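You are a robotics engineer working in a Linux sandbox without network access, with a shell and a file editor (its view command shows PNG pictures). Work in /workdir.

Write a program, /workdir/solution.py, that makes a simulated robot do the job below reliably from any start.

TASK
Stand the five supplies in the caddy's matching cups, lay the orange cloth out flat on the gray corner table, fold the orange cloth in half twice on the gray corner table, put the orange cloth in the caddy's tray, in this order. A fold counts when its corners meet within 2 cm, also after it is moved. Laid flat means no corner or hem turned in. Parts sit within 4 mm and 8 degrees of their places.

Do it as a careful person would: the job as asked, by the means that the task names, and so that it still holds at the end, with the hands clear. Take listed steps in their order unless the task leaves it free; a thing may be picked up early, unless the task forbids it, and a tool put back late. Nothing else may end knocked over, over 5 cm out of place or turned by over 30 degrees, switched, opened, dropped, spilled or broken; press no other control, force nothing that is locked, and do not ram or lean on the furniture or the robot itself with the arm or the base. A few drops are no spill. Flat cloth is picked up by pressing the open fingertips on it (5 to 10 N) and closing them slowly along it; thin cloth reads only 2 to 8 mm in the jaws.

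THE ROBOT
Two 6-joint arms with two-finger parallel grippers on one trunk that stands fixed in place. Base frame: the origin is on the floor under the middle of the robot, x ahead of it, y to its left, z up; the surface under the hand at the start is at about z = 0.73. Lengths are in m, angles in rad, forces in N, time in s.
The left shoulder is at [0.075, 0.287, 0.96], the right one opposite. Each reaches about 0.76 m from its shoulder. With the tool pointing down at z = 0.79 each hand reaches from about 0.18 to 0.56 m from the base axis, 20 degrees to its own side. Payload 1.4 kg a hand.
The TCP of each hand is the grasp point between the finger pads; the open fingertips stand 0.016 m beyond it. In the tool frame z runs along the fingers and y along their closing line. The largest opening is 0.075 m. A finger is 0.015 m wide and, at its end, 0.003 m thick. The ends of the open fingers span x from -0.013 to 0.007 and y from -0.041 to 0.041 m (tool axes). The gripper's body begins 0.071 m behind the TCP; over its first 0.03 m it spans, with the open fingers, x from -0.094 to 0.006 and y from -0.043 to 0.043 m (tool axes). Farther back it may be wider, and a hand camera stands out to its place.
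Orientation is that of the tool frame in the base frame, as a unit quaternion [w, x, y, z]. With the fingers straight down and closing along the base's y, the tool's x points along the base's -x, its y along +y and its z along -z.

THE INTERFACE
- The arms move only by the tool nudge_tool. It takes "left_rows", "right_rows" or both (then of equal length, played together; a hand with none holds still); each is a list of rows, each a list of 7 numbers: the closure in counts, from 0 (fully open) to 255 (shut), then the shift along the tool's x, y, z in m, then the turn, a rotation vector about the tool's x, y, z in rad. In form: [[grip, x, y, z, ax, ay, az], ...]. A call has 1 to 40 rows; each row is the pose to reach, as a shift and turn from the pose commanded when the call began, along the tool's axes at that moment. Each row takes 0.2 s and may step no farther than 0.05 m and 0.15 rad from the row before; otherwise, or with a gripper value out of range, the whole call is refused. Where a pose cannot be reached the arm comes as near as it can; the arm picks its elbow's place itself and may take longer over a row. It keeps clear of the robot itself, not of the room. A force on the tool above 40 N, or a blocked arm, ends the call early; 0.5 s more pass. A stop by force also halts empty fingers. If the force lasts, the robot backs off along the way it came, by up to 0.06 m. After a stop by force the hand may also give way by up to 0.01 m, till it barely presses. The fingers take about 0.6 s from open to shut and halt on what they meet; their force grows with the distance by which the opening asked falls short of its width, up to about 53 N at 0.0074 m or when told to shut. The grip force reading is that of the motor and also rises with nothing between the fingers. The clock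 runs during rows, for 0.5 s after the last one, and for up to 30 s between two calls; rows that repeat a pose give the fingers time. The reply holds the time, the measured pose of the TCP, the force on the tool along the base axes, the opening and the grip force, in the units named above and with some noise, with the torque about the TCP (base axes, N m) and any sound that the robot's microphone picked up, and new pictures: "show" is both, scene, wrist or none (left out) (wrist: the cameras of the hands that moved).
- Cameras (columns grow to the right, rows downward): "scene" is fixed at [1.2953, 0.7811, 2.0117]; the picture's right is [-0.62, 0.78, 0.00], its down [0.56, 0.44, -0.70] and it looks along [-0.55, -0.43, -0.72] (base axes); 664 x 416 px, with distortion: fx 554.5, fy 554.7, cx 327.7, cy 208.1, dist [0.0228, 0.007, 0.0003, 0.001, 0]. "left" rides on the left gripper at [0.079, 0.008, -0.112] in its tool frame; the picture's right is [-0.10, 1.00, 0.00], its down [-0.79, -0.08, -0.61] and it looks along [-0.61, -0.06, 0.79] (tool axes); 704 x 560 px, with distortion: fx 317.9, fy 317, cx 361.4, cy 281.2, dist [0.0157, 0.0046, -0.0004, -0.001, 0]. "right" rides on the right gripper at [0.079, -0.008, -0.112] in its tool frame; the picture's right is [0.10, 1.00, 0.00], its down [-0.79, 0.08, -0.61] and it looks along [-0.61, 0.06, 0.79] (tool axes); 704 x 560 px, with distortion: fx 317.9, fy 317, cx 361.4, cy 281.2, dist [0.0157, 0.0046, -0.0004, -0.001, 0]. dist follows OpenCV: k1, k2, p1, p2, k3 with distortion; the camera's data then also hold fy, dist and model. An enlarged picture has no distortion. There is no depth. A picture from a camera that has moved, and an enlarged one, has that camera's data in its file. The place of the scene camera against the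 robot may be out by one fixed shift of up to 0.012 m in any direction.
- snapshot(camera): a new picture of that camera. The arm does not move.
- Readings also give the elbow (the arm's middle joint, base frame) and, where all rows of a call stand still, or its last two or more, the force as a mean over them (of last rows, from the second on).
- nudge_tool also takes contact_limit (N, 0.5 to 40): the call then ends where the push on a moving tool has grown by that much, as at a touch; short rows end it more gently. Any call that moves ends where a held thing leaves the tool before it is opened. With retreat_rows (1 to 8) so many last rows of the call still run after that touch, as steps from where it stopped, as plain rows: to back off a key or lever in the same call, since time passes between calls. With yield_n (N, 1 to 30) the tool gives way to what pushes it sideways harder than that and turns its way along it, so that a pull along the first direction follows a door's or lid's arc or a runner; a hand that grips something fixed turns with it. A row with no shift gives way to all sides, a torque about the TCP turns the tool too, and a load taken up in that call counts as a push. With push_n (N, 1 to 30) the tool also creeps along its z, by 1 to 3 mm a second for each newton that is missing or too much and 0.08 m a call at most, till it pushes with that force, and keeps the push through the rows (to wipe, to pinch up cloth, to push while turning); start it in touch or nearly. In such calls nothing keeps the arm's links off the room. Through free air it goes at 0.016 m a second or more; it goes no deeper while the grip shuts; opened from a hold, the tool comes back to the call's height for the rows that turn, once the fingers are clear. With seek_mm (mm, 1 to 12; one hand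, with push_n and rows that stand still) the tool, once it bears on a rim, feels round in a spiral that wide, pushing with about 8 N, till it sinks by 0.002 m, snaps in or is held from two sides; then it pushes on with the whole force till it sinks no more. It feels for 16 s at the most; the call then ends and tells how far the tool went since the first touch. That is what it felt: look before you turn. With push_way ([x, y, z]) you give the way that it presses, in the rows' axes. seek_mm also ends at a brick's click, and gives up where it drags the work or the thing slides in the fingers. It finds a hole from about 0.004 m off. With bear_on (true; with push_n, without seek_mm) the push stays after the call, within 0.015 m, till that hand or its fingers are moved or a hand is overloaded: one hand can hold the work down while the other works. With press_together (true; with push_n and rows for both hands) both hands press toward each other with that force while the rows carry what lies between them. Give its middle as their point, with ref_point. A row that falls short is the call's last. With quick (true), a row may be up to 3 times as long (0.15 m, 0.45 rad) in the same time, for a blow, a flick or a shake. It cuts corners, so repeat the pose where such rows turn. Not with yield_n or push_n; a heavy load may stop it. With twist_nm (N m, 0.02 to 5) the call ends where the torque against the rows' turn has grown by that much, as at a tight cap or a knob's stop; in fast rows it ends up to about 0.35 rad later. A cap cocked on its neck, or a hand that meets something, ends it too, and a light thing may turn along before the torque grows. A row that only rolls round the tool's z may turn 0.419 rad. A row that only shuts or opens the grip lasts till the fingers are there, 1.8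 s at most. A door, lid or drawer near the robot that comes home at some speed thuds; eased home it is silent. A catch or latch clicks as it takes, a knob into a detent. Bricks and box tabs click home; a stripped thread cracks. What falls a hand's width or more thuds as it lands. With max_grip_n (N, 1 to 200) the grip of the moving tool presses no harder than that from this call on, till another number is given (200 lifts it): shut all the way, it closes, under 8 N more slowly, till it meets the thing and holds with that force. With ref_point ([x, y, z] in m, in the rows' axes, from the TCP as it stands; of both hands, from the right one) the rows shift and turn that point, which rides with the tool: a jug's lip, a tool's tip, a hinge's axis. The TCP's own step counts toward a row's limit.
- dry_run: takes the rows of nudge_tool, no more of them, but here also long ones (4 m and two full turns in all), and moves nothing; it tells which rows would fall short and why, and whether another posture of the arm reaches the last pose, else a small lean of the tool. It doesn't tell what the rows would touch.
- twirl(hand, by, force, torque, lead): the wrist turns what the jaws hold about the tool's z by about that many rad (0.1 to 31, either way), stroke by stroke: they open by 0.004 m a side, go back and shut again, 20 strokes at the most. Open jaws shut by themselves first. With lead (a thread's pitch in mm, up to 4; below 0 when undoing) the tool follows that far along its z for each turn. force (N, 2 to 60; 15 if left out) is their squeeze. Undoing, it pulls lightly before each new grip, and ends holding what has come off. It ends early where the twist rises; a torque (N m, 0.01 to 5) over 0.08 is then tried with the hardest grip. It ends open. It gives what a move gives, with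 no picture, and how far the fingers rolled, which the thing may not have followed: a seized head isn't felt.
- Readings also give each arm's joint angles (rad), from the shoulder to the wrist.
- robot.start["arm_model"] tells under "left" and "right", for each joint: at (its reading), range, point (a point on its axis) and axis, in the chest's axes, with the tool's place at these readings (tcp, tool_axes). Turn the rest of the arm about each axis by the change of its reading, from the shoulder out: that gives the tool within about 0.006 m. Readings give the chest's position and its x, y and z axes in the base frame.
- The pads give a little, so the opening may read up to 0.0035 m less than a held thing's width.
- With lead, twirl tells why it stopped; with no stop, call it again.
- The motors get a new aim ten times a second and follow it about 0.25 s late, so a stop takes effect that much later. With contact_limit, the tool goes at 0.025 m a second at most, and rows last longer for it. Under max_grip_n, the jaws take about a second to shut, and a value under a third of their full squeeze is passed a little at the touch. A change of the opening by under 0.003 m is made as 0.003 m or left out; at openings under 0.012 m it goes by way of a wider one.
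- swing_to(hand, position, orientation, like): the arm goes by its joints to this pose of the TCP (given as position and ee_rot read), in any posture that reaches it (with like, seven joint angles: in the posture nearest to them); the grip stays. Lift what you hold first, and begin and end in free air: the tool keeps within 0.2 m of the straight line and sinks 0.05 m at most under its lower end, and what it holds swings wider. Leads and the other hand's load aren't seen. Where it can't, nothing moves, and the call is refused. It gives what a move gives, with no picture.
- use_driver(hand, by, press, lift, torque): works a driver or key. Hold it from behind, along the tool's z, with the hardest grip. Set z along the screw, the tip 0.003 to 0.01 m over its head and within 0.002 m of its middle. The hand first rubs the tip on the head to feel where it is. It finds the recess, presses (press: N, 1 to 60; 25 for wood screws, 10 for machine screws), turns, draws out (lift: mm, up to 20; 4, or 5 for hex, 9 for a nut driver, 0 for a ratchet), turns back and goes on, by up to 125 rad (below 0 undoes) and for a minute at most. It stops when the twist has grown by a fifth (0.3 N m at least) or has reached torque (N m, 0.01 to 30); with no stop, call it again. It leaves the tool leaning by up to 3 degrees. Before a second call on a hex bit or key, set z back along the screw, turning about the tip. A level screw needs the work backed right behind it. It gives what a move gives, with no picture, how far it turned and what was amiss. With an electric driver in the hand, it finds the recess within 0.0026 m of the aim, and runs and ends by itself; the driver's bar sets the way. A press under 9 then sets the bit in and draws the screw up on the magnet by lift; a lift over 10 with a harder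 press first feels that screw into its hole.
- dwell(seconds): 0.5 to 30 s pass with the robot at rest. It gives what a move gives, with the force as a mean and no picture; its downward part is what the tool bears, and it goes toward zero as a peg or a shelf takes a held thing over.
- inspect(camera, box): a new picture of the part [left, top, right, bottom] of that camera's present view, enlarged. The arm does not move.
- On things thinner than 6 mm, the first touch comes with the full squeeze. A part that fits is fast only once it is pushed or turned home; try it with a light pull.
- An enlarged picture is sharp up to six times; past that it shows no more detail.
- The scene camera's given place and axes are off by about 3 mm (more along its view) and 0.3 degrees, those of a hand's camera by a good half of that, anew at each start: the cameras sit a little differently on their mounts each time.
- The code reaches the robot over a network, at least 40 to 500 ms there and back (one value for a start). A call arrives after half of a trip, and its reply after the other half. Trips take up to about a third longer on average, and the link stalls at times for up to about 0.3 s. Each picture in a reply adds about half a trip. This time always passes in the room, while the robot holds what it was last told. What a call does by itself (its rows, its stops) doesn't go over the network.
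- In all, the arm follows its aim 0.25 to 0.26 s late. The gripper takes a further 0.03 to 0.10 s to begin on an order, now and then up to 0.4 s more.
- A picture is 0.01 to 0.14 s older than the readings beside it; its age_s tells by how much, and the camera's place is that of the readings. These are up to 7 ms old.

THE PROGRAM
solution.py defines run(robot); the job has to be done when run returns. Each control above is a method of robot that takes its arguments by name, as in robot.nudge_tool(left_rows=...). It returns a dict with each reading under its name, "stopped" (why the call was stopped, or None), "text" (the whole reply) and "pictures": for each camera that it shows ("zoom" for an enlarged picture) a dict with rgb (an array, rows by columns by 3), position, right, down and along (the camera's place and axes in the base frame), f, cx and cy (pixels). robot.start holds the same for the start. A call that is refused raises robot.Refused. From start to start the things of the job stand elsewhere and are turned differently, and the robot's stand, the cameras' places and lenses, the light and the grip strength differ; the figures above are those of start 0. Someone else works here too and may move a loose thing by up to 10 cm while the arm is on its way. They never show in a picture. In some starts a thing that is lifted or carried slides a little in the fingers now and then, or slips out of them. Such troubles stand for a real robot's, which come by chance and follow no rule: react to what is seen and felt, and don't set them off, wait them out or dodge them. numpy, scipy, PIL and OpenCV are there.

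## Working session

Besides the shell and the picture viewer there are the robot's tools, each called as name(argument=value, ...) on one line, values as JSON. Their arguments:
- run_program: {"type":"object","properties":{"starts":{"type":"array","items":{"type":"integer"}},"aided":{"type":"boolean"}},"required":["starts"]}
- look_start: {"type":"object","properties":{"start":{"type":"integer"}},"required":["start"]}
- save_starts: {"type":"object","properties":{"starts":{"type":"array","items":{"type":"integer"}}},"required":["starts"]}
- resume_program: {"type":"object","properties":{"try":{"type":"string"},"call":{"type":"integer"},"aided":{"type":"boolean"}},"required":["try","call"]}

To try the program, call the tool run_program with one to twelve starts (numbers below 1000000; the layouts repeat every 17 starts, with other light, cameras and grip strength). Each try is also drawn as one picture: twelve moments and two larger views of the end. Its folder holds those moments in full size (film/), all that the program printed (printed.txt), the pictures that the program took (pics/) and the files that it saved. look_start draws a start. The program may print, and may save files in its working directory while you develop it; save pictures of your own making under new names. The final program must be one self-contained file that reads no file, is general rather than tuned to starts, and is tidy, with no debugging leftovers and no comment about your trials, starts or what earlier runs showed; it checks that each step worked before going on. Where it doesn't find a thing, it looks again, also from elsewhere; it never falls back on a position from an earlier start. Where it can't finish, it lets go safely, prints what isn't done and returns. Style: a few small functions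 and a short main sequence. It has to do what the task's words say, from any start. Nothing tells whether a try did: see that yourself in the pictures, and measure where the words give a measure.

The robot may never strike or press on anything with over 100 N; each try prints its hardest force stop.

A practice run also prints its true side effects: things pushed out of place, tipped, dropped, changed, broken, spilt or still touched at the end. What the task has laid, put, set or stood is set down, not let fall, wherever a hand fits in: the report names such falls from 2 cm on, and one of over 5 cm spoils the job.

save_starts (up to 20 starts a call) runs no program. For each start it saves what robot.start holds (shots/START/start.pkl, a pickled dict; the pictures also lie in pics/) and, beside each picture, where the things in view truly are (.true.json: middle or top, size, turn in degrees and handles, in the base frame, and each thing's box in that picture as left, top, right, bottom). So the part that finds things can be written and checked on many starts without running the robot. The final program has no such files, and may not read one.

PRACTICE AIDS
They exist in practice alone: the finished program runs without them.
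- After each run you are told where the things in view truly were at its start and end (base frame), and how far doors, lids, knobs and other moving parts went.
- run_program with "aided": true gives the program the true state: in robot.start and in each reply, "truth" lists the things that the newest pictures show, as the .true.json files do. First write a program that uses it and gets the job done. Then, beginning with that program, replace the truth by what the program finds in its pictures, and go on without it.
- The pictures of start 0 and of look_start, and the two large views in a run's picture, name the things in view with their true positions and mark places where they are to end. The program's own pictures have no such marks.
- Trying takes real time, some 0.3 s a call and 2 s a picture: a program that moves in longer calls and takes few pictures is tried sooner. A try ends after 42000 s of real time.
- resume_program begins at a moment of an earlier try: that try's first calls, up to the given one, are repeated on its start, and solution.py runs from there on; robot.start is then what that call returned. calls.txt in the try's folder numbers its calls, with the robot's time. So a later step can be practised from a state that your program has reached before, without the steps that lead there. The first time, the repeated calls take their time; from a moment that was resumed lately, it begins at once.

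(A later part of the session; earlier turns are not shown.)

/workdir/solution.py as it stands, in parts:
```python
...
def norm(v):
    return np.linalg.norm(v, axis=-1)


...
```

run_program(starts=[652,653,654,655,656,657,658,659,660,661,662,663])

```text
start 652: the program ran to its end; ended at 782 s after 549 calls; force stops 0; side effects: none; picture: runs/046_start652/film.png
truly, at the start (base frame, m): green caddy middle [0.414, -0.076, 0.742], turned -111.0 degrees; alcohol bottle middle [0.546, -0.496, 0.748], turned 86.0 degrees; glue stick middle [0.226, -0.506, 0.772], turned -94.0 degrees; grease jar middle [0.313, -0.508, 0.757], turned 144.0 degrees; needle tube middle [0.361, -0.42, 0.773], turned -90.0 degrees; oil bottle middle [0.436, -0.38, 0.771], turned -90.0 degrees; orange cloth middle [0.576, 0.319, 0.731], its own corners [[0.451, 0.501, 0.731], [0.396, 0.204, 0.731], [0.694, 0.144, 0.731], [0.748, 0.441, 0.733]], 100% lying open; gray corner table top [0.491, -0.12, 0.73], turned -90.0 degrees; caddy's tray top [0.381, -0.064, 0.734], turned -111.0 degrees; supplies board middle [0.361, -0.42, 0.736], turned -90.0 degrees; teal t-shirt middle [0.564, -0.625, 0.772], its own corners (two of the hem, then the upper outer ends) [[0.469, -0.635, 0.732], [0.586, -0.613, 0.731], [0.47, -0.7, 0.74], [0.488, -0.562, 0.733]], the middle of its top edge [0.648, -0.678, 0.74], 11% lying open
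truly, at the end (base frame, m): green caddy middle [0.419, -0.079, 0.742], turned -109.0 degrees; alcohol bottle middle [0.542, -0.035, 0.781], turned 85.0 degrees; glue stick middle [0.527, -0.078, 0.776], turned -67.0 degrees; grease jar middle [0.51, -0.124, 0.756], turned -136.0 degrees; needle tube middle [0.496, -0.168, 0.771], turned -27.0 degrees; oil bottle middle [0.485, -0.2, 0.769], turned -95.0 degrees; orange cloth middle [0.382, -0.07, 0.739], its own corners [[0.327, 0.018, 0.736], [0.344, 0.022, 0.735], [0.345, 0.026, 0.737], [0.343, 0.02, 0.738]], 28% lying open; gray corner table top [0.491, -0.12, 0.73], turned -90.0 degrees; caddy's tray top [0.386, -0.068, 0.734], turned -109.0 degrees; supplies board middle [0.359, -0.419, 0.736], turned -90.0 degrees; teal t-shirt middle [0.564, -0.625, 0.772], its own corners (two of the hem, then the upper outer ends) [[0.469, -0.635, 0.732], [0.586, -0.613, 0.731], [0.469, -0.7, 0.74], [0.488, -0.562, 0.733]], the middle of its top edge [0.648, -0.678, 0.74], 11% lying open
Done.

start 653: the program ran to its end; ended at 875 s after 455 calls; force stops 0; side effects: none; picture: runs/046_start653/film.png
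truly, at the start (base frame, m): green caddy middle [0.366, -0.118, 0.742], turned -70.0 degrees; alcohol bottle middle [0.396, -0.557, 0.777], turned -10.0 degrees; glue stick middle [0.458, -0.519, 0.778], turned -8.0 degrees; grease jar middle [0.238, -0.557, 0.752], turned 30.0 degrees; needle tube middle [0.364, -0.444, 0.773], turned -102.0 degrees; oil bottle middle [0.344, -0.509, 0.771], turned -2.0 degrees; orange cloth middle [0.465, 0.316, 0.731], its own corners [[0.301, 0.465, 0.731], [0.315, 0.163, 0.731], [0.619, 0.172, 0.731], [0.604, 0.474, 0.733]], 100% lying open; gray corner table top [0.456, -0.156, 0.73], turned -90.0 degrees; caddy's tray top [0.333, -0.13, 0.734], turned -70.0 degrees; supplies board middle [0.364, -0.444, 0.736], turned -102.0 degrees
truly, at the end (base frame, m): green caddy middle [0.366, -0.118, 0.742], turned -70.0 degrees; alcohol bottle middle [0.433, -0.005, 0.781], turned -4.0 degrees; glue stick middle [0.45, -0.047, 0.776], turned -57.0 degrees; grease jar middle [0.467, -0.095, 0.756], turned 109.0 degrees; needle tube middle [0.481, -0.137, 0.771], turned -11.0 degrees; oil bottle middle [0.493, -0.169, 0.769], turned -5.0 degrees; orange cloth middle [0.331, -0.129, 0.739], its own corners [[0.236, -0.081, 0.736], [0.246, -0.08, 0.735], [0.244, -0.077, 0.736], [0.247, -0.077, 0.738]], 28% lying open; gray corner table top [0.456, -0.156, 0.73], turned -90.0 degrees; caddy's tray top [0.333, -0.13, 0.734], turned -70.0 degrees; supplies board middle [0.363, -0.444, 0.736], turned -102.0 degrees; teal t-shirt middle [0.529, -0.661, 0.772], its own corners (two of the hem, then the upper outer ends) [[0.434, -0.671, 0.732], [0.55, -0.648, 0.731], [0.434, -0.735, 0.74], [0.452, -0.597, 0.733]], the middle of its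 top edge [0.613, -0.713, 0.74], 11% lying open
Done.

start 654: the program ran to its end; ended at 734 s after 493 calls; force stops 0; side effects: none; picture: runs/046_start654/film.png
truly, at the start (base frame, m): green caddy middle [0.349, -0.195, 0.742], turned -96.0 degrees; alcohol bottle middle [0.386, -0.565, 0.783], turned 32.0 degrees; glue stick middle [0.22, -0.447, 0.778], turned -90.0 degrees; grease jar middle [0.182, -0.56, 0.758], turned 28.0 degrees; needle tube middle [0.295, -0.487, 0.773], turned -90.0 degrees; oil bottle middle [0.295, -0.611, 0.74], turned 4.0 degrees; orange cloth middle [0.526, 0.305, 0.73], its own corners [[0.389, 0.48, 0.731], [0.354, 0.179, 0.731], [0.655, 0.138, 0.731], [0.662, 0.41, 0.674]], 100% lying open; gray corner table top [0.42, -0.191, 0.73], turned -90.0 degrees; caddy's tray top [0.315, -0.191, 0.734], turned -96.0 degrees; supplies board middle [0.295, -0.487, 0.736], turned -90.0 degrees; teal t-shirt middle [0.493, -0.696, 0.772], its own corners (two of the hem, then the upper outer ends) [[0.398, -0.706, 0.732], [0.515, -0.683, 0.731], [0.399, -0.77, 0.74], [0.417, -0.633, 0.733]], the middle of its top edge [0.577, -0.749, 0.74], 11% lying open
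truly, at the end (base frame, m): green caddy middle [0.349, -0.195, 0.742], turned -96.0 degrees; alcohol bottle middle [0.459, -0.123, 0.781], turned 81.0 degrees; glue stick middle [0.454, -0.169, 0.776], turned -124.0 degrees; grease jar middle [0.45, -0.218, 0.756], turned 14.0 degrees; needle tube middle [0.444, -0.263, 0.771], turned -103.0 degrees; oil bottle middle [0.44, -0.296, 0.769], turned -154.0 degrees; orange cloth middle [0.32, -0.192, 0.739], its own corners [[0.255, -0.111, 0.739], [0.26, -0.111, 0.735], [0.26, -0.105, 0.736], [0.264, -0.114, 0.738]], 28% lying open; gray corner table top [0.42, -0.191, 0.73], turned -90.0 degrees; caddy's tray top [0.315, -0.191, 0.734], turned -96.0 degrees; supplies board middle [0.294, -0.485, 0.736], turned -90.0 degrees; teal t-shirt middle [0.493, -0.696, 0.772], its own corners (two of the hem, then the upper outer ends) [[0.398, -0.706, 0.732], [0.515, -0.683, 0.731], [0.399, -0.77, 0.74], [0.417, -0.633, 0.733]], the middle of its top edge [0.577, -0.749, 0.74], 11% lying open
Done.

start 655: the program ran to its end; ended at 915 s after 532 calls; force stops 0; side effects: none; picture: runs/046_start655/film.png
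truly, at the start (base frame, m): green caddy middle [0.37, -0.129, 0.742], turned -68.0 degrees; alcohol bottle middle [0.528, -0.44, 0.748], turned -96.0 degrees; glue stick middle [0.202, -0.548, 0.772], turned -51.0 degrees; grease jar middle [0.289, -0.539, 0.756], turned -14.0 degrees; needle tube middle [0.337, -0.444, 0.773], turned -87.0 degrees; oil bottle middle [0.419, -0.56, 0.765], turned -41.0 degrees; orange cloth middle [0.549, 0.335, 0.73], its own corners [[0.386, 0.485, 0.731], [0.4, 0.183, 0.731], [0.704, 0.192, 0.731], [0.672, 0.476, 0.689]], 100% lying open; gray corner table top [0.456, -0.156, 0.73], turned -90.0 degrees; caddy's tray top [0.337, -0.143, 0.734], turned -68.0 degrees; supplies board middle [0.337, -0.444, 0.736], turned -87.0 degrees; teal t-shirt middle [0.529, -0.661, 0.772], its own corners (two of the hem, then the upper outer ends) [[0.434, -0.671, 0.732], [0.55, -0.648, 0.731], [0.434, -0.735, 0.74], [0.452, -0.597, 0.733]], the middle of its top edge [0.613, -0.713, 0.74], 11% lying open
truly, at the end (base frame, m): green caddy middle [0.375, -0.127, 0.742], turned -66.0 degrees; alcohol bottle middle [0.435, -0.008, 0.781], turned -117.0 degrees; glue stick middle [0.452, -0.051, 0.776], turned -50.0 degrees; grease jar middle [0.472, -0.097, 0.756], turned 21.0 degrees; needle tube middle [0.49, -0.138, 0.771], turned 47.0 degrees; oil bottle middle [0.504, -0.169, 0.769], turned -34.0 degrees; orange cloth middle [0.335, -0.141, 0.739], its own corners [[0.237, -0.109, 0.738], [0.24, -0.109, 0.735], [0.237, -0.107, 0.736], [0.247, -0.106, 0.738]], 27% lying open; gray corner table top [0.456, -0.156, 0.73], turned -90.0 degrees; caddy's tray top [0.343, -0.141, 0.734], turned -66.0 degrees; supplies board middle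 [0.335, -0.444, 0.736], turned -87.0 degrees; teal t-shirt middle [0.529, -0.66, 0.771], its own corners (two of the hem, then the upper outer ends) [[0.434, -0.671, 0.732], [0.55, -0.648, 0.731], [0.434, -0.735, 0.74], [0.452, -0.597, 0.732]], the middle of its top edge [0.613, -0.713, 0.74], 12% lying open
Done.

start 656: the program ran to its end; ended at 1708 s after 864 calls; force stops 0; side effects: none; picture: runs/046_start656/film.png
truly, at the start (base frame, m): green caddy middle [0.381, -0.235, 0.742], turned -94.0 degrees; alcohol bottle middle [0.399, -0.608, 0.748], turned 179.0 degrees; glue stick middle [0.19, -0.554, 0.772], turned 122.0 degrees; grease jar middle [0.282, -0.534, 0.758], turned 28.0 degrees; needle tube middle [0.325, -0.455, 0.773], turned -90.0 degrees; oil bottle middle [0.452, -0.471, 0.765], turned 20.0 degrees; orange cloth middle [0.47, 0.351, 0.731], its own corners [[0.298, 0.491, 0.731], [0.33, 0.19, 0.731], [0.633, 0.217, 0.731], [0.6, 0.517, 0.733]], 100% lying open; gray corner table top [0.456, -0.156, 0.73], turned -90.0 degrees; caddy's tray top [0.346, -0.233, 0.734], turned -94.0 degrees; supplies board middle [0.325, -0.455, 0.736], turned -90.0 degrees; teal t-shirt middle [0.529, -0.661, 0.772], its own corners (two of the hem, then the upper outer ends) [[0.434, -0.671, 0.732], [0.55, -0.648, 0.731], [0.434, -0.735, 0.74], [0.452, -0.597, 0.733]], the middle of its top edge [0.613, -0.713, 0.74], 11% lying open
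truly, at the end (base frame, m): green caddy middle [0.407, -0.228, 0.742], turned -87.0 degrees; alcohol bottle middle [0.505, -0.138, 0.781], turned -168.0 degrees; glue stick middle [0.19, -0.554, 0.772], turned 122.0 degrees; grease jar middle [0.509, -0.235, 0.756], turned 16.0 degrees; needle tube middle [0.511, -0.279, 0.771], turned 14.0 degrees; oil bottle middle [0.513, -0.314, 0.769], turned 30.0 degrees; orange cloth middle [0.382, -0.226, 0.739], its own corners [[0.307, -0.149, 0.737], [0.314, -0.157, 0.735], [0.313, -0.153, 0.736], [0.317, -0.15, 0.737]], 27% lying open; gray corner table top [0.456, -0.156, 0.73], turned -90.0 degrees; caddy's tray top [0.372, -0.23, 0.734], turned -87.0 degrees; supplies board middle [0.319, -0.454, 0.736], turned -91.0 degrees; teal t-shirt middle [0.529, -0.661, 0.772], its own corners (two of the hem, then the upper outer ends) [[0.434, -0.671, 0.732], [0.55, -0.648, 0.731], [0.434, -0.735, 0.74], [0.452, -0.597, 0.733]], the middle of its top edge [0.613, -0.713, 0.74], 11% lying open
Not done: stand the glue stick in its cup

start 657: the program ran to its end; ended at 848 s after 505 calls; force stops 0; side effects: none; picture: runs/046_start657/film.png
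truly, at the start (base frame, m): green caddy middle [0.324, -0.187, 0.742], turned -94.0 degrees; alcohol bottle middle [0.369, -0.512, 0.783], turned -86.0 degrees; glue stick middle [0.241, -0.617, 0.743], turned 4.0 degrees; grease jar middle [0.341, -0.571, 0.756], turned -36.0 degrees; needle tube middle [0.292, -0.477, 0.773], turned -86.0 degrees; oil bottle middle [0.428, -0.473, 0.765], turned 171.0 degrees; orange cloth middle [0.436, 0.296, 0.731], its own corners [[0.289, 0.461, 0.731], [0.272, 0.16, 0.731], [0.575, 0.137, 0.731], [0.591, 0.439, 0.733]], 100% lying open; gray corner table top [0.42, -0.191, 0.73], turned -90.0 degrees; caddy's tray top [0.289, -0.185, 0.734], turned -94.0 degrees; supplies board middle [0.292, -0.477, 0.736], turned -86.0 degrees; teal t-shirt middle [0.493, -0.696, 0.772], its own corners (two of the hem, then the upper outer ends) [[0.398, -0.706, 0.732], [0.515, -0.683, 0.731], [0.399, -0.77, 0.74], [0.417, -0.633, 0.733]], the middle of its top edge [0.577, -0.749, 0.74], 11% lying open
truly, at the end (base frame, m): green caddy middle [0.324, -0.187, 0.742], turned -94.0 degrees; alcohol bottle middle [0.433, -0.111, 0.781], turned -85.0 degrees; glue stick middle [0.428, -0.157, 0.776], turned -27.0 degrees; grease jar middle [0.426, -0.207, 0.756], turned -4.0 degrees; needle tube middle [0.422, -0.252, 0.771], turned 63.0 degrees; oil bottle middle [0.418, -0.286, 0.769], turned 168.0 degrees; orange cloth middle [0.285, -0.184, 0.739], its own corners [[0.201, -0.122, 0.735], [0.221, -0.109, 0.735], [0.218, -0.102, 0.736], [0.224, -0.111, 0.738]], 28% lying open; gray corner table top [0.42, -0.191, 0.73], turned -90.0 degrees; caddy's tray top [0.289, -0.185, 0.734], turned -94.0 degrees; supplies board middle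 [0.291, -0.476, 0.736], turned -86.0 degrees; teal t-shirt middle [0.493, -0.696, 0.772], its own corners (two of the hem, then the upper outer ends) [[0.398, -0.706, 0.732], [0.515, -0.683, 0.731], [0.399, -0.77, 0.74], [0.417, -0.633, 0.733]], the middle of its top edge [0.577, -0.749, 0.74], 11% lying open
Done.

start 658: the program ran to its end; ended at 675 s after 466 calls; force stops 0; side effects: none; picture: runs/046_start658/film.png
truly, at the start (base frame, m): green caddy middle [0.464, -0.186, 0.742], turned -77.0 degrees; alcohol bottle middle [0.369, -0.441, 0.783], turned -170.0 degrees; glue stick middle [0.429, -0.555, 0.778], turned 1.0 degrees; grease jar middle [0.289, -0.508, 0.758], turned 99.0 degrees; needle tube middle [0.414, -0.47, 0.773], turned -107.0 degrees; oil bottle middle [0.358, -0.53, 0.771], turned 106.0 degrees; orange cloth middle [0.534, 0.31, 0.731], its own corners [[0.38, 0.469, 0.731], [0.376, 0.167, 0.731], [0.679, 0.157, 0.731], [0.683, 0.459, 0.733]], 100% lying open; gray corner table top [0.526, -0.156, 0.73], turned -90.0 degrees; caddy's tray top [0.43, -0.194, 0.734], turned -77.0 degrees; supplies board middle [0.414, -0.47, 0.736], turned -107.0 degrees; teal t-shirt middle [0.6, -0.661, 0.772], its own corners (two of the hem, then the upper outer ends) [[0.504, -0.671, 0.732], [0.621, -0.648, 0.731], [0.505, -0.735, 0.74], [0.523, -0.597, 0.733]], the middle of its top edge [0.683, -0.713, 0.74], 11% lying open
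truly, at the end (base frame, m): green caddy middle [0.464, -0.186, 0.742], turned -77.0 degrees; alcohol bottle middle [0.544, -0.08, 0.781], turned -151.0 degrees; glue stick middle [0.554, -0.127, 0.776], turned -36.0 degrees; grease jar middle [0.565, -0.175, 0.756], turned 94.0 degrees; needle tube middle [0.575, -0.219, 0.771], turned -81.0 degrees; oil bottle middle [0.583, -0.252, 0.769], turned 138.0 degrees; orange cloth middle [0.432, -0.201, 0.739], its own corners [[0.344, -0.145, 0.738], [0.348, -0.145, 0.735], [0.345, -0.143, 0.737], [0.357, -0.142, 0.738]], 27% lying open; gray corner table top [0.526, -0.156, 0.73], turned -90.0 degrees; caddy's tray top [0.43, -0.194, 0.734], turned -77.0 degrees; supplies board middle [0.411, -0.466, 0.736], turned -107.0 degrees
Done.

start 659: the program ran to its end; ended at 898 s after 585 calls; force stops 0; side effects: none; picture: runs/046_start659/film.png
truly, at the start (base frame, m): green caddy middle [0.367, -0.285, 0.742], turned -89.0 degrees; alcohol bottle middle [0.394, -0.625, 0.777], turned 161.0 degrees; glue stick middle [0.289, -0.628, 0.772], turned 164.0 degrees; grease jar middle [0.463, -0.501, 0.758], turned -62.0 degrees; needle tube middle [0.348, -0.511, 0.773], turned -95.0 degrees; oil bottle middle [0.492, -0.6, 0.74], turned 85.0 degrees; orange cloth middle [0.539, 0.247, 0.731], its own corners [[0.405, 0.424, 0.731], [0.364, 0.125, 0.731], [0.664, 0.077, 0.731], [0.705, 0.376, 0.723]], 100% lying open; gray corner table top [0.456, -0.226, 0.73], turned -90.0 degrees; caddy's tray top [0.332, -0.285, 0.734], turned -89.0 degrees; supplies board middle [0.348, -0.511, 0.736], turned -95.0 degrees; teal t-shirt middle [0.529, -0.731, 0.772], its own corners (two of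 the hem, then the upper outer ends) [[0.434, -0.741, 0.732], [0.55, -0.719, 0.731], [0.434, -0.806, 0.74], [0.452, -0.668, 0.733]], the middle of its top edge [0.613, -0.784, 0.74], 11% lying open
truly, at the end (base frame, m): green caddy middle [0.368, -0.286, 0.742], turned -90.0 degrees; alcohol bottle middle [0.469, -0.201, 0.781], turned -176.0 degrees; glue stick middle [0.469, -0.249, 0.776], turned 136.0 degrees; grease jar middle [0.469, -0.298, 0.756], turned -91.0 degrees; needle tube middle [0.469, -0.342, 0.771], turned -162.0 degrees; oil bottle middle [0.471, -0.378, 0.769], turned -127.0 degrees; orange cloth middle [0.328, -0.295, 0.739], its own corners [[0.259, -0.218, 0.738], [0.26, -0.22, 0.735], [0.259, -0.219, 0.737], [0.27, -0.219, 0.738]], 27% lying open; gray corner table top [0.456, -0.226, 0.73], turned -90.0 degrees; caddy's tray top [0.333, -0.286, 0.734], turned -90.0 degrees; supplies board middle [0.341, -0.508, 0.736], turned -96.0 degrees
Done.

start 660: the program ran to its end; ended at 673 s after 430 calls; force stops 0; side effects: none; picture: runs/046_start660/film.png
truly, at the start (base frame, m): green caddy middle [0.348, -0.216, 0.742], turned -102.0 degrees; alcohol bottle middle [0.397, -0.555, 0.783], turned 135.0 degrees; glue stick middle [0.427, -0.509, 0.772], turned 154.0 degrees; grease jar middle [0.197, -0.587, 0.756], turned -108.0 degrees; needle tube middle [0.29, -0.491, 0.773], turned -90.0 degrees; oil bottle middle [0.288, -0.569, 0.771], turned -17.0 degrees; orange cloth middle [0.537, 0.281, 0.73], its own corners [[0.375, 0.432, 0.731], [0.387, 0.13, 0.731], [0.69, 0.136, 0.731], [0.66, 0.419, 0.685]], 100% lying open; gray corner table top [0.42, -0.191, 0.73], turned -90.0 degrees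; caddy's tray top [0.313, -0.209, 0.734], turned -102.0 degrees; supplies board middle [0.29, -0.491, 0.736], turned -90.0 degrees; teal t-shirt middle [0.493, -0.696, 0.772], its own corners (two of the hem, then the upper outer ends) [[0.398, -0.706, 0.732], [0.515, -0.683, 0.731], [0.399, -0.77, 0.74], [0.417, -0.633, 0.733]], the middle of its top edge [0.577, -0.749, 0.74], 11% lying open
truly, at the end (base frame, m): green caddy middle [0.348, -0.216, 0.742], turned -102.0 degrees; alcohol bottle middle [0.464, -0.154, 0.781], turned 124.0 degrees; glue stick middle [0.455, -0.199, 0.776], turned 76.0 degrees; grease jar middle [0.445, -0.249, 0.756], turned -37.0 degrees; needle tube middle [0.435, -0.293, 0.771], turned -4.0 degrees; oil bottle middle [0.428, -0.326, 0.769], turned -3.0 degrees; orange cloth middle [0.307, -0.207, 0.739], its own corners [[0.242, -0.124, 0.736], [0.25, -0.127, 0.735], [0.248, -0.122, 0.736], [0.256, -0.126, 0.738]], 27% lying open; gray corner table top [0.42, -0.191, 0.73], turned -90.0 degrees; caddy's tray top [0.314, -0.209, 0.734], turned -102.0 degrees; supplies board middle [0.289, -0.49, 0.736], turned -90.0 degrees; teal t-shirt middle [0.493, -0.696, 0.772], its own corners (two of the hem, then the upper outer ends) [[0.398, -0.706, 0.732], [0.515, -0.683, 0.731], [0.399, -0.77, 0.74], [0.417, -0.633, 0.733]], the middle of its top edge [0.577, -0.749, 0.74], 11% lying open
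Done.

start 661: the program ran to its end; ended at 742 s after 489 calls; force stops 0; side effects: none; picture: runs/046_start661/film.png
truly, at the start (base frame, m): green caddy middle [0.416, -0.181, 0.742], turned -91.0 degrees; alcohol bottle middle [0.561, -0.471, 0.748], turned -87.0 degrees; glue stick middle [0.414, -0.514, 0.772], turned -124.0 degrees; grease jar middle [0.304, -0.504, 0.756], turned 171.0 degrees; needle tube middle [0.376, -0.409, 0.773], turned -89.0 degrees; oil bottle middle [0.489, -0.403, 0.771], turned -82.0 degrees; orange cloth middle [0.515, 0.392, 0.731], its own corners [[0.349, 0.539, 0.731], [0.368, 0.237, 0.731], [0.671, 0.25, 0.731], [0.652, 0.551, 0.733]], 100% lying open; gray corner table top [0.491, -0.12, 0.73], turned -90.0 degrees; caddy's tray top [0.381, -0.181, 0.734], turned -91.0 degrees; supplies board middle [0.376, -0.409, 0.736], turned -89.0 degrees; teal t-shirt middle [0.564, -0.625, 0.772], its own corners (two of the hem, then the upper outer ends) [[0.469, -0.635, 0.732], [0.586, -0.613, 0.731], [0.47, -0.699, 0.74], [0.488, -0.562, 0.733]], the middle of its top edge [0.648, -0.678, 0.74], 11% lying open
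truly, at the end (base frame, m): green caddy middle [0.416, -0.181, 0.742], turned -91.0 degrees; alcohol bottle middle [0.519, -0.099, 0.781], turned -174.0 degrees; glue stick middle [0.519, -0.146, 0.776], turned -81.0 degrees; grease jar middle [0.517, -0.195, 0.756], turned -120.0 degrees; needle tube middle [0.517, -0.239, 0.771], turned -12.0 degrees; oil bottle middle [0.517, -0.274, 0.769], turned -78.0 degrees; orange cloth middle [0.388, -0.187, 0.74], its own corners [[0.318, -0.111, 0.738], [0.321, -0.114, 0.735], [0.32, -0.108, 0.736], [0.328, -0.113, 0.738]], 27% lying open; gray corner table top [0.491, -0.12, 0.73], turned -90.0 degrees; caddy's tray top [0.381, -0.181, 0.734], turned -91.0 degrees; supplies board middle [0.374, -0.408, 0.736], turned -89.0 degrees; teal t-shirt middle [0.564, -0.625, 0.772], its own corners (two of the hem, then the upper outer ends) [[0.469, -0.635, 0.732], [0.586, -0.613, 0.731], [0.47, -0.699, 0.74], [0.488, -0.562, 0.733]], the middle of its top edge [0.648, -0.678, 0.74], 11% lying open
Done.

start 662: the program ran to its end; ended at 682 s after 470 calls; force stops 0; side effects: none; picture: runs/046_start662/film.png
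truly, at the start (base frame, m): green caddy middle [0.476, -0.137, 0.742], turned -84.0 degrees; alcohol bottle middle [0.445, -0.456, 0.783], turned 175.0 degrees; glue stick middle [0.274, -0.489, 0.772], turned -22.0 degrees; grease jar middle [0.353, -0.423, 0.758], turned -90.0 degrees; needle tube middle [0.428, -0.384, 0.773], turned -90.0 degrees; oil bottle middle [0.53, -0.358, 0.771], turned -135.0 degrees; orange cloth middle [0.539, 0.402, 0.731], its own corners [[0.35, 0.516, 0.731], [0.422, 0.223, 0.731], [0.718, 0.291, 0.731], [0.645, 0.584, 0.733]], 100% lying open; gray corner table top [0.526, -0.085, 0.73], turned -90.0 degrees; caddy's tray top [0.441, -0.14, 0.734], turned -84.0 degrees; supplies board middle [0.428, -0.384, 0.736], turned -90.0 degrees; teal t-shirt middle [0.6, -0.59, 0.772], its own corners (two of the hem, then the upper outer ends) [[0.504, -0.6, 0.732], [0.621, -0.577, 0.731], [0.505, -0.664, 0.74], [0.523, -0.527, 0.733]], the middle of its top edge [0.683, -0.642, 0.74], 11% lying open
truly, at the end (base frame, m): green caddy middle [0.475, -0.138, 0.742], turned -85.0 degrees; alcohol bottle middle [0.569, -0.044, 0.781], turned -177.0 degrees; glue stick middle [0.574, -0.091, 0.776], turned 38.0 degrees; grease jar middle [0.578, -0.141, 0.756], turned -64.0 degrees; needle tube middle [0.581, -0.185, 0.771], turned -59.0 degrees; oil bottle middle [0.584, -0.22, 0.769], turned -109.0 degrees; orange cloth middle [0.444, -0.15, 0.739], its own corners [[0.367, -0.08, 0.739], [0.369, -0.086, 0.735], [0.368, -0.081, 0.736], [0.376, -0.081, 0.738]], 27% lying open; gray corner table top [0.526, -0.085, 0.73], turned -90.0 degrees; caddy's tray top [0.44, -0.141, 0.734], turned -85.0 degrees; supplies board middle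 [0.425, -0.381, 0.736], turned -91.0 degrees; teal t-shirt middle [0.6, -0.59, 0.772], its own corners (two of the hem, then the upper outer ends) [[0.504, -0.6, 0.732], [0.621, -0.577, 0.731], [0.505, -0.664, 0.74], [0.523, -0.527, 0.733]], the middle of its top edge [0.683, -0.642, 0.74], 11% lying open
Done.

start 663: the program ran to its end; ended at 1571 s after 753 calls; force stops 0; side effects: none; picture: runs/046_start663/film.png
truly, at the start (base frame, m): green caddy middle [0.383, -0.144, 0.742], turned -97.0 degrees; alcohol bottle middle [0.412, -0.538, 0.748], turned -1.0 degrees; glue stick middle [0.354, -0.466, 0.778], turned -104.0 degrees; grease jar middle [0.279, -0.436, 0.758], turned -84.0 degrees; needle tube middle [0.349, -0.388, 0.773], turned -84.0 degrees; oil bottle middle [0.42, -0.341, 0.771], turned -84.0 degrees; orange cloth middle [0.554, 0.382, 0.731], its own corners [[0.41, 0.551, 0.731], [0.387, 0.249, 0.731], [0.689, 0.22, 0.731], [0.709, 0.519, 0.714]], 100% lying open; gray corner table top [0.456, -0.085, 0.73], turned -90.0 degrees; caddy's tray top [0.348, -0.14, 0.734], turned -97.0 degrees; supplies board middle [0.349, -0.388, 0.736], turned -84.0 degrees; teal t-shirt middle [0.529, -0.59, 0.772], its own corners (two of the hem, then the upper outer ends) [[0.434, -0.6, 0.732], [0.55, -0.577, 0.731], [0.434, -0.664, 0.74], [0.452, -0.527, 0.733]], the middle of its top edge [0.613, -0.642, 0.74], 11% lying open
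truly, at the end (base frame, m): green caddy middle [0.384, -0.143, 0.742], turned -97.0 degrees; alcohol bottle middle [0.283, -0.151, 0.752], turned -168.0 degrees; glue stick middle [0.352, -0.463, 0.778], turned -104.0 degrees; grease jar middle [0.484, -0.166, 0.756], turned -28.0 degrees; needle tube middle [0.478, -0.212, 0.771], turned 13.0 degrees; oil bottle middle [0.475, -0.245, 0.769], turned -80.0 degrees; orange cloth middle [0.356, -0.142, 0.742], its own corners [[0.296, -0.057, 0.742], [0.302, -0.06, 0.735], [0.302, -0.056, 0.736], [0.305, -0.058, 0.738]], 24% lying open; gray corner table top [0.456, -0.085, 0.73], turned -90.0 degrees; caddy's tray top [0.349, -0.139, 0.734], turned -97.0 degrees; supplies board middle [0.347, -0.385, 0.736], turned -84.0 degrees; teal t-shirt middle [0.526, -0.59, 0.769], its own corners (two of the hem, then the upper outer ends) [[0.434, -0.601, 0.733], [0.55, -0.577, 0.731], [0.435, -0.666, 0.741], [0.453, -0.526, 0.731]], the middle of its top edge [0.613, -0.642, 0.74], 12% lying open
Not done: stand the alcohol bottle in its cup, stand the glue stick in its cup
```

```bash
cd /workdir; cp solution.py dev/old/solution046.py; cat > dev/gap.py <<'E'
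import sys,numpy as np
for l in sys.stdin:
    k,c=l.split(' ',1); C=np.array(eval(c)); print(k,round(np.linalg.norm(C[:,None]-C[None],axis=-1).max()*1000,1))
E
python dev/gap.py <<'E'
652 [[0.327, 0.018, 0.736], [0.344, 0.022, 0.735], [0.345, 0.026, 0.737], [0.343, 0.02, 0.738]]
653 [[0.236, -0.081, 0.736], [0.246, -0.08, 0.735], [0.244, -0.077, 0.736], [0.247, -0.077, 0.738]]
654 [[0.255, -0.111, 0.739], [0.26, -0.111, 0.735], [0.26, -0.105, 0.736], [0.264, -0.114, 0.738]]
655 [[0.237, -0.109, 0.738], [0.24, -0.109, 0.735], [0.237, -0.107, 0.736], [0.247, -0.106, 0.738]]
656 [[0.307, -0.149, 0.737], [0.314, -0.157, 0.735], [0.313, -0.153, 0.736], [0.317, -0.15, 0.737]]
657 [[0.201, -0.122, 0.735], [0.221, -0.109, 0.735], [0.218, -0.102, 0.736], [0.224, -0.111, 0.738]]
658 [[0.344, -0.145, 0.738], [0.348, -0.145, 0.735], [0.345, -0.143, 0.737], [0.357, -0.142, 0.738]]
659 [[0.259, -0.218, 0.738], [0.26, -0.22, 0.735], [0.259, -0.219, 0.737], [0.27, -0.219, 0.738]]
660 [[0.242, -0.124, 0.736], [0.25, -0.127, 0.735], [0.248, -0.122, 0.736], [0.256, -0.126, 0.738]]
661 [[0.318, -0.111, 0.738], [0.321, -0.114, 0.735], [0.32, -0.108, 0.736], [0.328, -0.113, 0.738]]
662 [[0.367, -0.08, 0.739], [0.369, -0.086, 0.735], [0.368, -0.081, 0.736], [0.376, -0.081, 0.738]]
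663 [[0.296, -0.057, 0.742], [0.302, -0.06, 0.735], [0.302, -0.056, 0.736], [0.305, -0.058, 0.738]]
E
ls runs/046_start656 runs/046_start656/film; ls runs/046_start656/pics | wc -l; ls runs/046_start656/pics | head -8; head -20 runs/046_start656/calls.txt; cat runs/046_start656/printed.txt
```

```text
652 19.7
653 11.9
654 10.0
655 10.4
656 10.8
657 26.3
658 13.3
659 11.0
660 14.3
661 10.2
662 9.1
663 9.9
runs/046_start656:
calls.txt
film
film.png
pics
printed.txt
solution.py

runs/046_start656/film:
00_0s.png
01_40s.png
02_92s.png
03_171s.png
04_283s.png
05_404s.png
06_625s.png
07_858s.png
08_1059s.png
09_1241s.png
10_1525s.png
11_1708s.png
386
000_left.json
000_left.png
000_right.json
000_right.png
000_scene.json
000_scene.png
006_left.json
006_left.png
1 1.2 s nudge_tool
2 4.1 s nudge_tool
3 4.3 s dry_run
4 8.3 s nudge_tool
5 9.2 s nudge_tool
6 11.0 s dry_run
7 13.1 s nudge_tool
8 13.9 s nudge_tool
9 14.8 s dry_run
10 18.1 s nudge_tool
11 18.9 s nudge_tool
12 19.7 s dry_run
13 22.4 s nudge_tool
14 23.3 s nudge_tool
15 27.7 s nudge_tool
16 27.9 s dry_run
17 30.3 s nudge_tool
18 31.2 s nudge_tool
19 32.2 s dry_run
20 34.4 s nudge_tool
Not done: stand the glue stick in its cup
```

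```bash
cd /workdir; cat src/d_supplies.py
```

```text
# ---------------------------------------------------------------- standing the supplies in their cups

def following(pose, old, new):
    """The pose moved along with a supply that goes from the old place to the new one."""
    swing = turn(np.cross(old[3:], new[3:]))
    return new[:3] + swing @ (pose[0] - old[:3]), swing @ pose[1]


def holds(arm, supply):
    return abs(arm.width - 2 * supply.radius + .001) < .005


def take(rig, supply, grip, opening):
    """Checks the supply's place from close by and grips it. Returns where it sits in the hand, or None."""
    arm, old = rig.right, supply.place
    arm.opening, heading = opening, heading_of(-grip[1][:, 0])
    radial, tilt = heading_of(grip[0] - arm.shoulder), np.clip(np.arcsin(-grip[1][2, 0]), 0, .2)
    visit(rig, arm, (look_at(level(old, max(old[2], TABLE + .03)), h, tilt + more, .24, .3)
                     for h in (heading, radial) for more in (0, .15, .3, .45)))
    place, (match,) = supply.checked([rig.look(arm)], old)
    supply.place = place if match > (.47 if supply.colour == 'white' else .57) else None
    if supply.place is None or place[3:] @ old[3:] < .95:
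        return None
    grip = following(grip, old, place)
    rig.move({arm: [arm.leaned((level(grip[0], TABLE + .13), grip[1])), raised(grip, .04)]})
    rig.settle({arm: raised(grip, .04)}, .004, 2)
    rig.move({arm: [grip]}, step=.012)
    rig.settle({arm: grip}, .003, 3)
    held = in_hand(arm.pose, place) * [1, 0, 1, 1, 0, 1]
    rig.set_fingers([arm], 0, max_grip_n=45)
    supply.place = None
    return held if holds(arm, supply) else None


def watch(rig, release):
    """Sets the left hand where its camera sees the right one's work aslant from the left, and leaves it room for that."""
    (left, right), heading = rig.arms, heading_of(rig.caddy[1][:, 1])
    left.opening = 0
    for distance, swing, tilt in itertools.product((.42, .47, .37), (-.95, -1.2, -.7, -1.5), (.55, .7, .4)):
        pose = look_at(level(release[0], TABLE + .05), heading + swing, tilt, distance, .33)
        path = left.reaches(pose, .07) and left.route(pose, TRANSIT)
        if path and rig.allows({left: path + [pose], right: [right.pose] * len(path) + [release]}):
            rig.move({left: path}, step=.045)
            return


def sighted(rig, supply, place):
    """The views of the carrying and the watching hand, with their poses refined by the caddy, and what hides the place from the latter."""
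    side, own = rig.look(rig.left), rig.look(rig.right)
    rig.cov[:3, :3] += np.diag([.002, .002, .01]) ** 2  # a touch shifts the caddy
    sight_caddy(rig, [side, own], [supply.surface(place)])
    others = [s.surface(s.in_cup(rig.caddy)) for s in rig.supplies if s.done and s is not supply]
    return own, side, rig.right.shapes() + [points for points in others if norm(points.mean(0) - side.eye) < norm(place[:3] - side.eye)]


def regard(rig, supply, held):
    """Looks at the supply in the hand with both cameras. Returns where it now sits and the correction of the hand's pose."""
    own, side, in_front = sighted(rig, supply, in_room(rig.right.pose, held))
    views, fits = [own.without([], hand=False), side.without(in_front)], []
    for wide in .6, 2.5:
        spread = np.kron(np.eye(2), own.pose[1]) * [.003 * wide, .0015, .005 * wide, .06 * wide, .015, .06 * wide]
        place, matches = supply.fit(views, in_room(own.pose, held), spread @ spread.T, (6, 4, 4, 3, 2, 2), inside=False)
        fits.append((matches.sum() - .05 * wide, in_hand(own.pose, place)))
    return max(fits, key=lambda fit: fit[0])[1], own.correction


class Landing:
    """The last centimetres of the held supply's way to its seat."""

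    def __init__(self, rig, supply, held, correction, seat):
        self.rig, self.arm, self.supply, self.held, self.correction, self.seat = rig, rig.right, supply, held, correction, seat
        self.owed = 0.  # how far the hand has been sent down without going

    @property
    def foot(self):
        place = in_room(twisted(self.arm.pose, self.correction), self.held)
        return place[:3] - self.supply.half * place[3:]

    @property
    def off(self):
        """From where the foot belongs to where it is."""
        return self.foot - self.seat[:3] + self.supply.half * self.seat[3:]

    def steer(self, *shifts):
        self.rig.play({self.arm: [self.arm.steering(self.foot, shift) for shift in shifts]})

    @property
    def borne(self):
        return self.owed > .02 or self.owed > .003 and self.arm.push > 2.5

    def aim(self, height):
        """Sinks to just over this height above the seat, closing in on the middle meanwhile."""
        for _ in range(6):
            gap = self.off[2] - height
            if norm(self.off[:2]) < .002 and gap < .007:
                return
            shift = level(-self.off, -np.clip(.6 * (gap - .003), 0, .008) if gap > .001 else .006)
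            self.steer(shift / 2, shift)

    def sink(self, stroke):
        before = self.off[2]
        self.steer(-stroke / 2 * UP, -stroke * UP)
        self.owed = max(self.owed + stroke + 2 * (self.off[2] - before), 0)

    def enter(self):
        """Lowers it into its cup, sliding it about under a light push if it rests on the rim. Tells whether it went in."""
        self.aim(RIM - FLOOR)
        for spot in [np.zeros(3)] + [radius * way(angle) for radius in (.0035, .007) for angle in np.arange(7) * np.pi / 3.5]:
            for _ in range(12 if not spot.any() else 3):
                miss, before = (spot - self.off)[:2], self.off[2]
                if before < .0065:
                    return True
                if norm(miss) > .0012 and (before > .0135 or self.borne):
                    self.steer(miss * (1 + .7 * self.borne))
                    self.owed = max(self.owed + 2 * min(self.off[2] - before + .001, 0), 0)
                elif self.borne:
                    break
                if not self.borne:
                    self.sink(.005)
        return self.off[2] < .01

    def rest(self):
        """Goes down till it is there or something bears it, and takes the push off."""
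        for _ in range(12):
            if self.off[2] > -.007 and not self.borne:
                self.sink(np.clip(self.off[2], .003, .007))
        self.steer(np.clip(self.arm.push / 450, .002, .01) * UP)


def insert(rig, supply, held, correction, release):
    """Stands the supply in its cup, looking anew if it stays on the rim. Returns where it then sits in the hand."""
    arm, depth = rig.right, RIM - FLOOR
    for _ in range(3):
        if (release[1] @ held[3:])[2] < .93 or not holds(arm, supply):
            break
        upright = twisted(following(release, in_room(release, held), supply.in_cup(rig.caddy)), -correction)
        rig.move({arm: [raised(upright, depth + .026), raised(upright, depth + .016)]}, step=.02)
        landing = Landing(rig, supply, held, sighted(rig, supply, in_room(arm.pose, held))[0].correction, supply.in_cup(rig.caddy))
        if norm(landing.off[:2]) < .015 and holds(arm, supply):
            supply.done = landing.enter()
            if supply.done:
                landing.rest()
                break
        rig.move({arm: [raised(arm.pose, .02 + landing.owed), arm.leaned(raised(upright, .07 + landing.owed))]}, step=.015)
        held, correction = regard(rig, supply, held)
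    return held


def set_down(rig, supply, held, correction, release, seat):
    """Lowers the supply to a seat on a flat surface."""
    arm, release = rig.right, twisted(following(release, in_room(release, held), seat), -correction)
    rig.move({arm: [raised(release, .03), raised(release, .018)]}, step=.02)
    rig.settle({arm: raised(release, .012)}, .004, 2)
    Landing(rig, supply, held, correction, seat).rest()
    supply.place = seat if holds(arm, supply) else None


def put(rig, supply, held, goal, grip):
    """Carries the supply to its cup or the tray; the tray also takes what will not go in its cup, else it goes back."""
    arm, goals, home = rig.right, ['cup', 'cup', 'stand', 'stand', 'lay'], in_room(grip, held)
    for goal in goals[goals.index(goal):]:
        planner = Planner(rig, supply)
        release = holds(arm, supply) and planner.cheapest(planner.releases(goal, held), 99)[1]
        if not release:
            continue
        rig.move({arm: arm.route(arm.leaned(raised(release, .06)), TRANSIT)})
        seat, correction, caddy = in_room(release, held), np.zeros(6), rig.caddy
        if goal == 'lay':
            sight_caddy(rig, [rig.look(arm)], [supply.surface(in_room(arm.pose, held))])
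        elif holds(arm, supply):
            watch(rig, release)
            held, correction = regard(rig, supply, held)
        as_planned = goal == 'lay' or apart(caddy, rig.caddy) < .015 and (release[1] @ held[3:])[2] > .97
        if as_planned and holds(arm, supply):
            if goal != 'cup':
                return set_down(rig, supply, held, correction, release, np.r_[seat[:3] + rig.caddy[0] - caddy[0], seat[3:]])
            held = insert(rig, supply, held, correction, release)
            if supply.done:
                return
        park(rig, rig.left)
    if holds(arm, supply):
        rig.move({arm: arm.route(arm.leaned(raised(grip, .06)), TRANSIT)})
        set_down(rig, supply, held, np.zeros(6), grip, home)


def let_go(rig, opening):
    """Opens the right hand gently and draws it straight up."""
    arm = rig.right
    arm.opening = min(arm.width, opening)
    rig.set_fingers([arm], opening, 3)
    rig.move({arm: [arm.leaned(raised(arm.pose, up)) for up in (.05, .09)]}, step=.017)


def check_cup(rig, supply):
    """Looks whether the supply truly stands in its cup; if not, it is to be taken again."""
    own, side, in_front = sighted(rig, supply, supply.in_cup(rig.caddy))
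    seat = supply.in_cup(rig.caddy)
    body = supply.surface(seat)
    cup = body[body[:, 2] < TABLE + RIM]
    views = own.without([cup]), side.without(in_front + [cup])
    fits = [supply.fit(views, seat + [0, 0, up, 0, 0, 0], np.diag([.003, .003, .003, lean, lean, .01]) ** 2, (4, 3, 3, 2, 2))
            for up, lean in ((0, .02), (.016, .12))]
    (seated, aloft), place = (matches.sum() for _, matches in fits), fits[1][0]
    if supply.doubts < 2 and (aloft > seated + .4 and place[2] > seat[2] + .005 or max(seated, aloft) < .3):
        supply.done, supply.place, supply.doubts = False, place if aloft > .8 else None, supply.doubts + 1


def next_plan(rig):
    """Grip, goal and planner of the supply to be taken next, the standing and easy ones first."""
    plans = []
    for supply in sorted((s for s in rig.supplies if not s.done and s.place is not None), key=lambda s: s.place[5] < .9):
        planner = Planner(rig, supply)
        plans.append((*planner.plan(), planner))
        if plans[-1][0] < 5:
            break
    return min(plans, key=lambda plan: plan[0], default=[None] * 4)[1:]


def stand_supplies(rig):
    """Brings every supply to its cup."""
    last_seen, stuck = None, 0
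    for _ in range(20):
        waiting = [s for s in rig.supplies if not s.done]
        if not waiting or stuck == 2:
            break
        if stuck or any(s.place is None for s in waiting):
            survey(rig, last_seen)
        grip, goal, planner = next_plan(rig)
        stuck = 0 if grip else stuck + 1
        if not grip:
            park(rig, rig.right)
            continue
        supply, last_seen = planner.supply, planner.supply.place[:3]
        held = take(rig, supply, grip, planner.opening)
        if held is not None:
            put(rig, supply, held, goal, rig.right.pose)
        let_go(rig, planner.opening)
        if supply.done:
            check_cup(rig, supply)
        if rig.left.pose[0][1] < .35:
            park(rig, rig.left)
    park(rig, rig.right)
```

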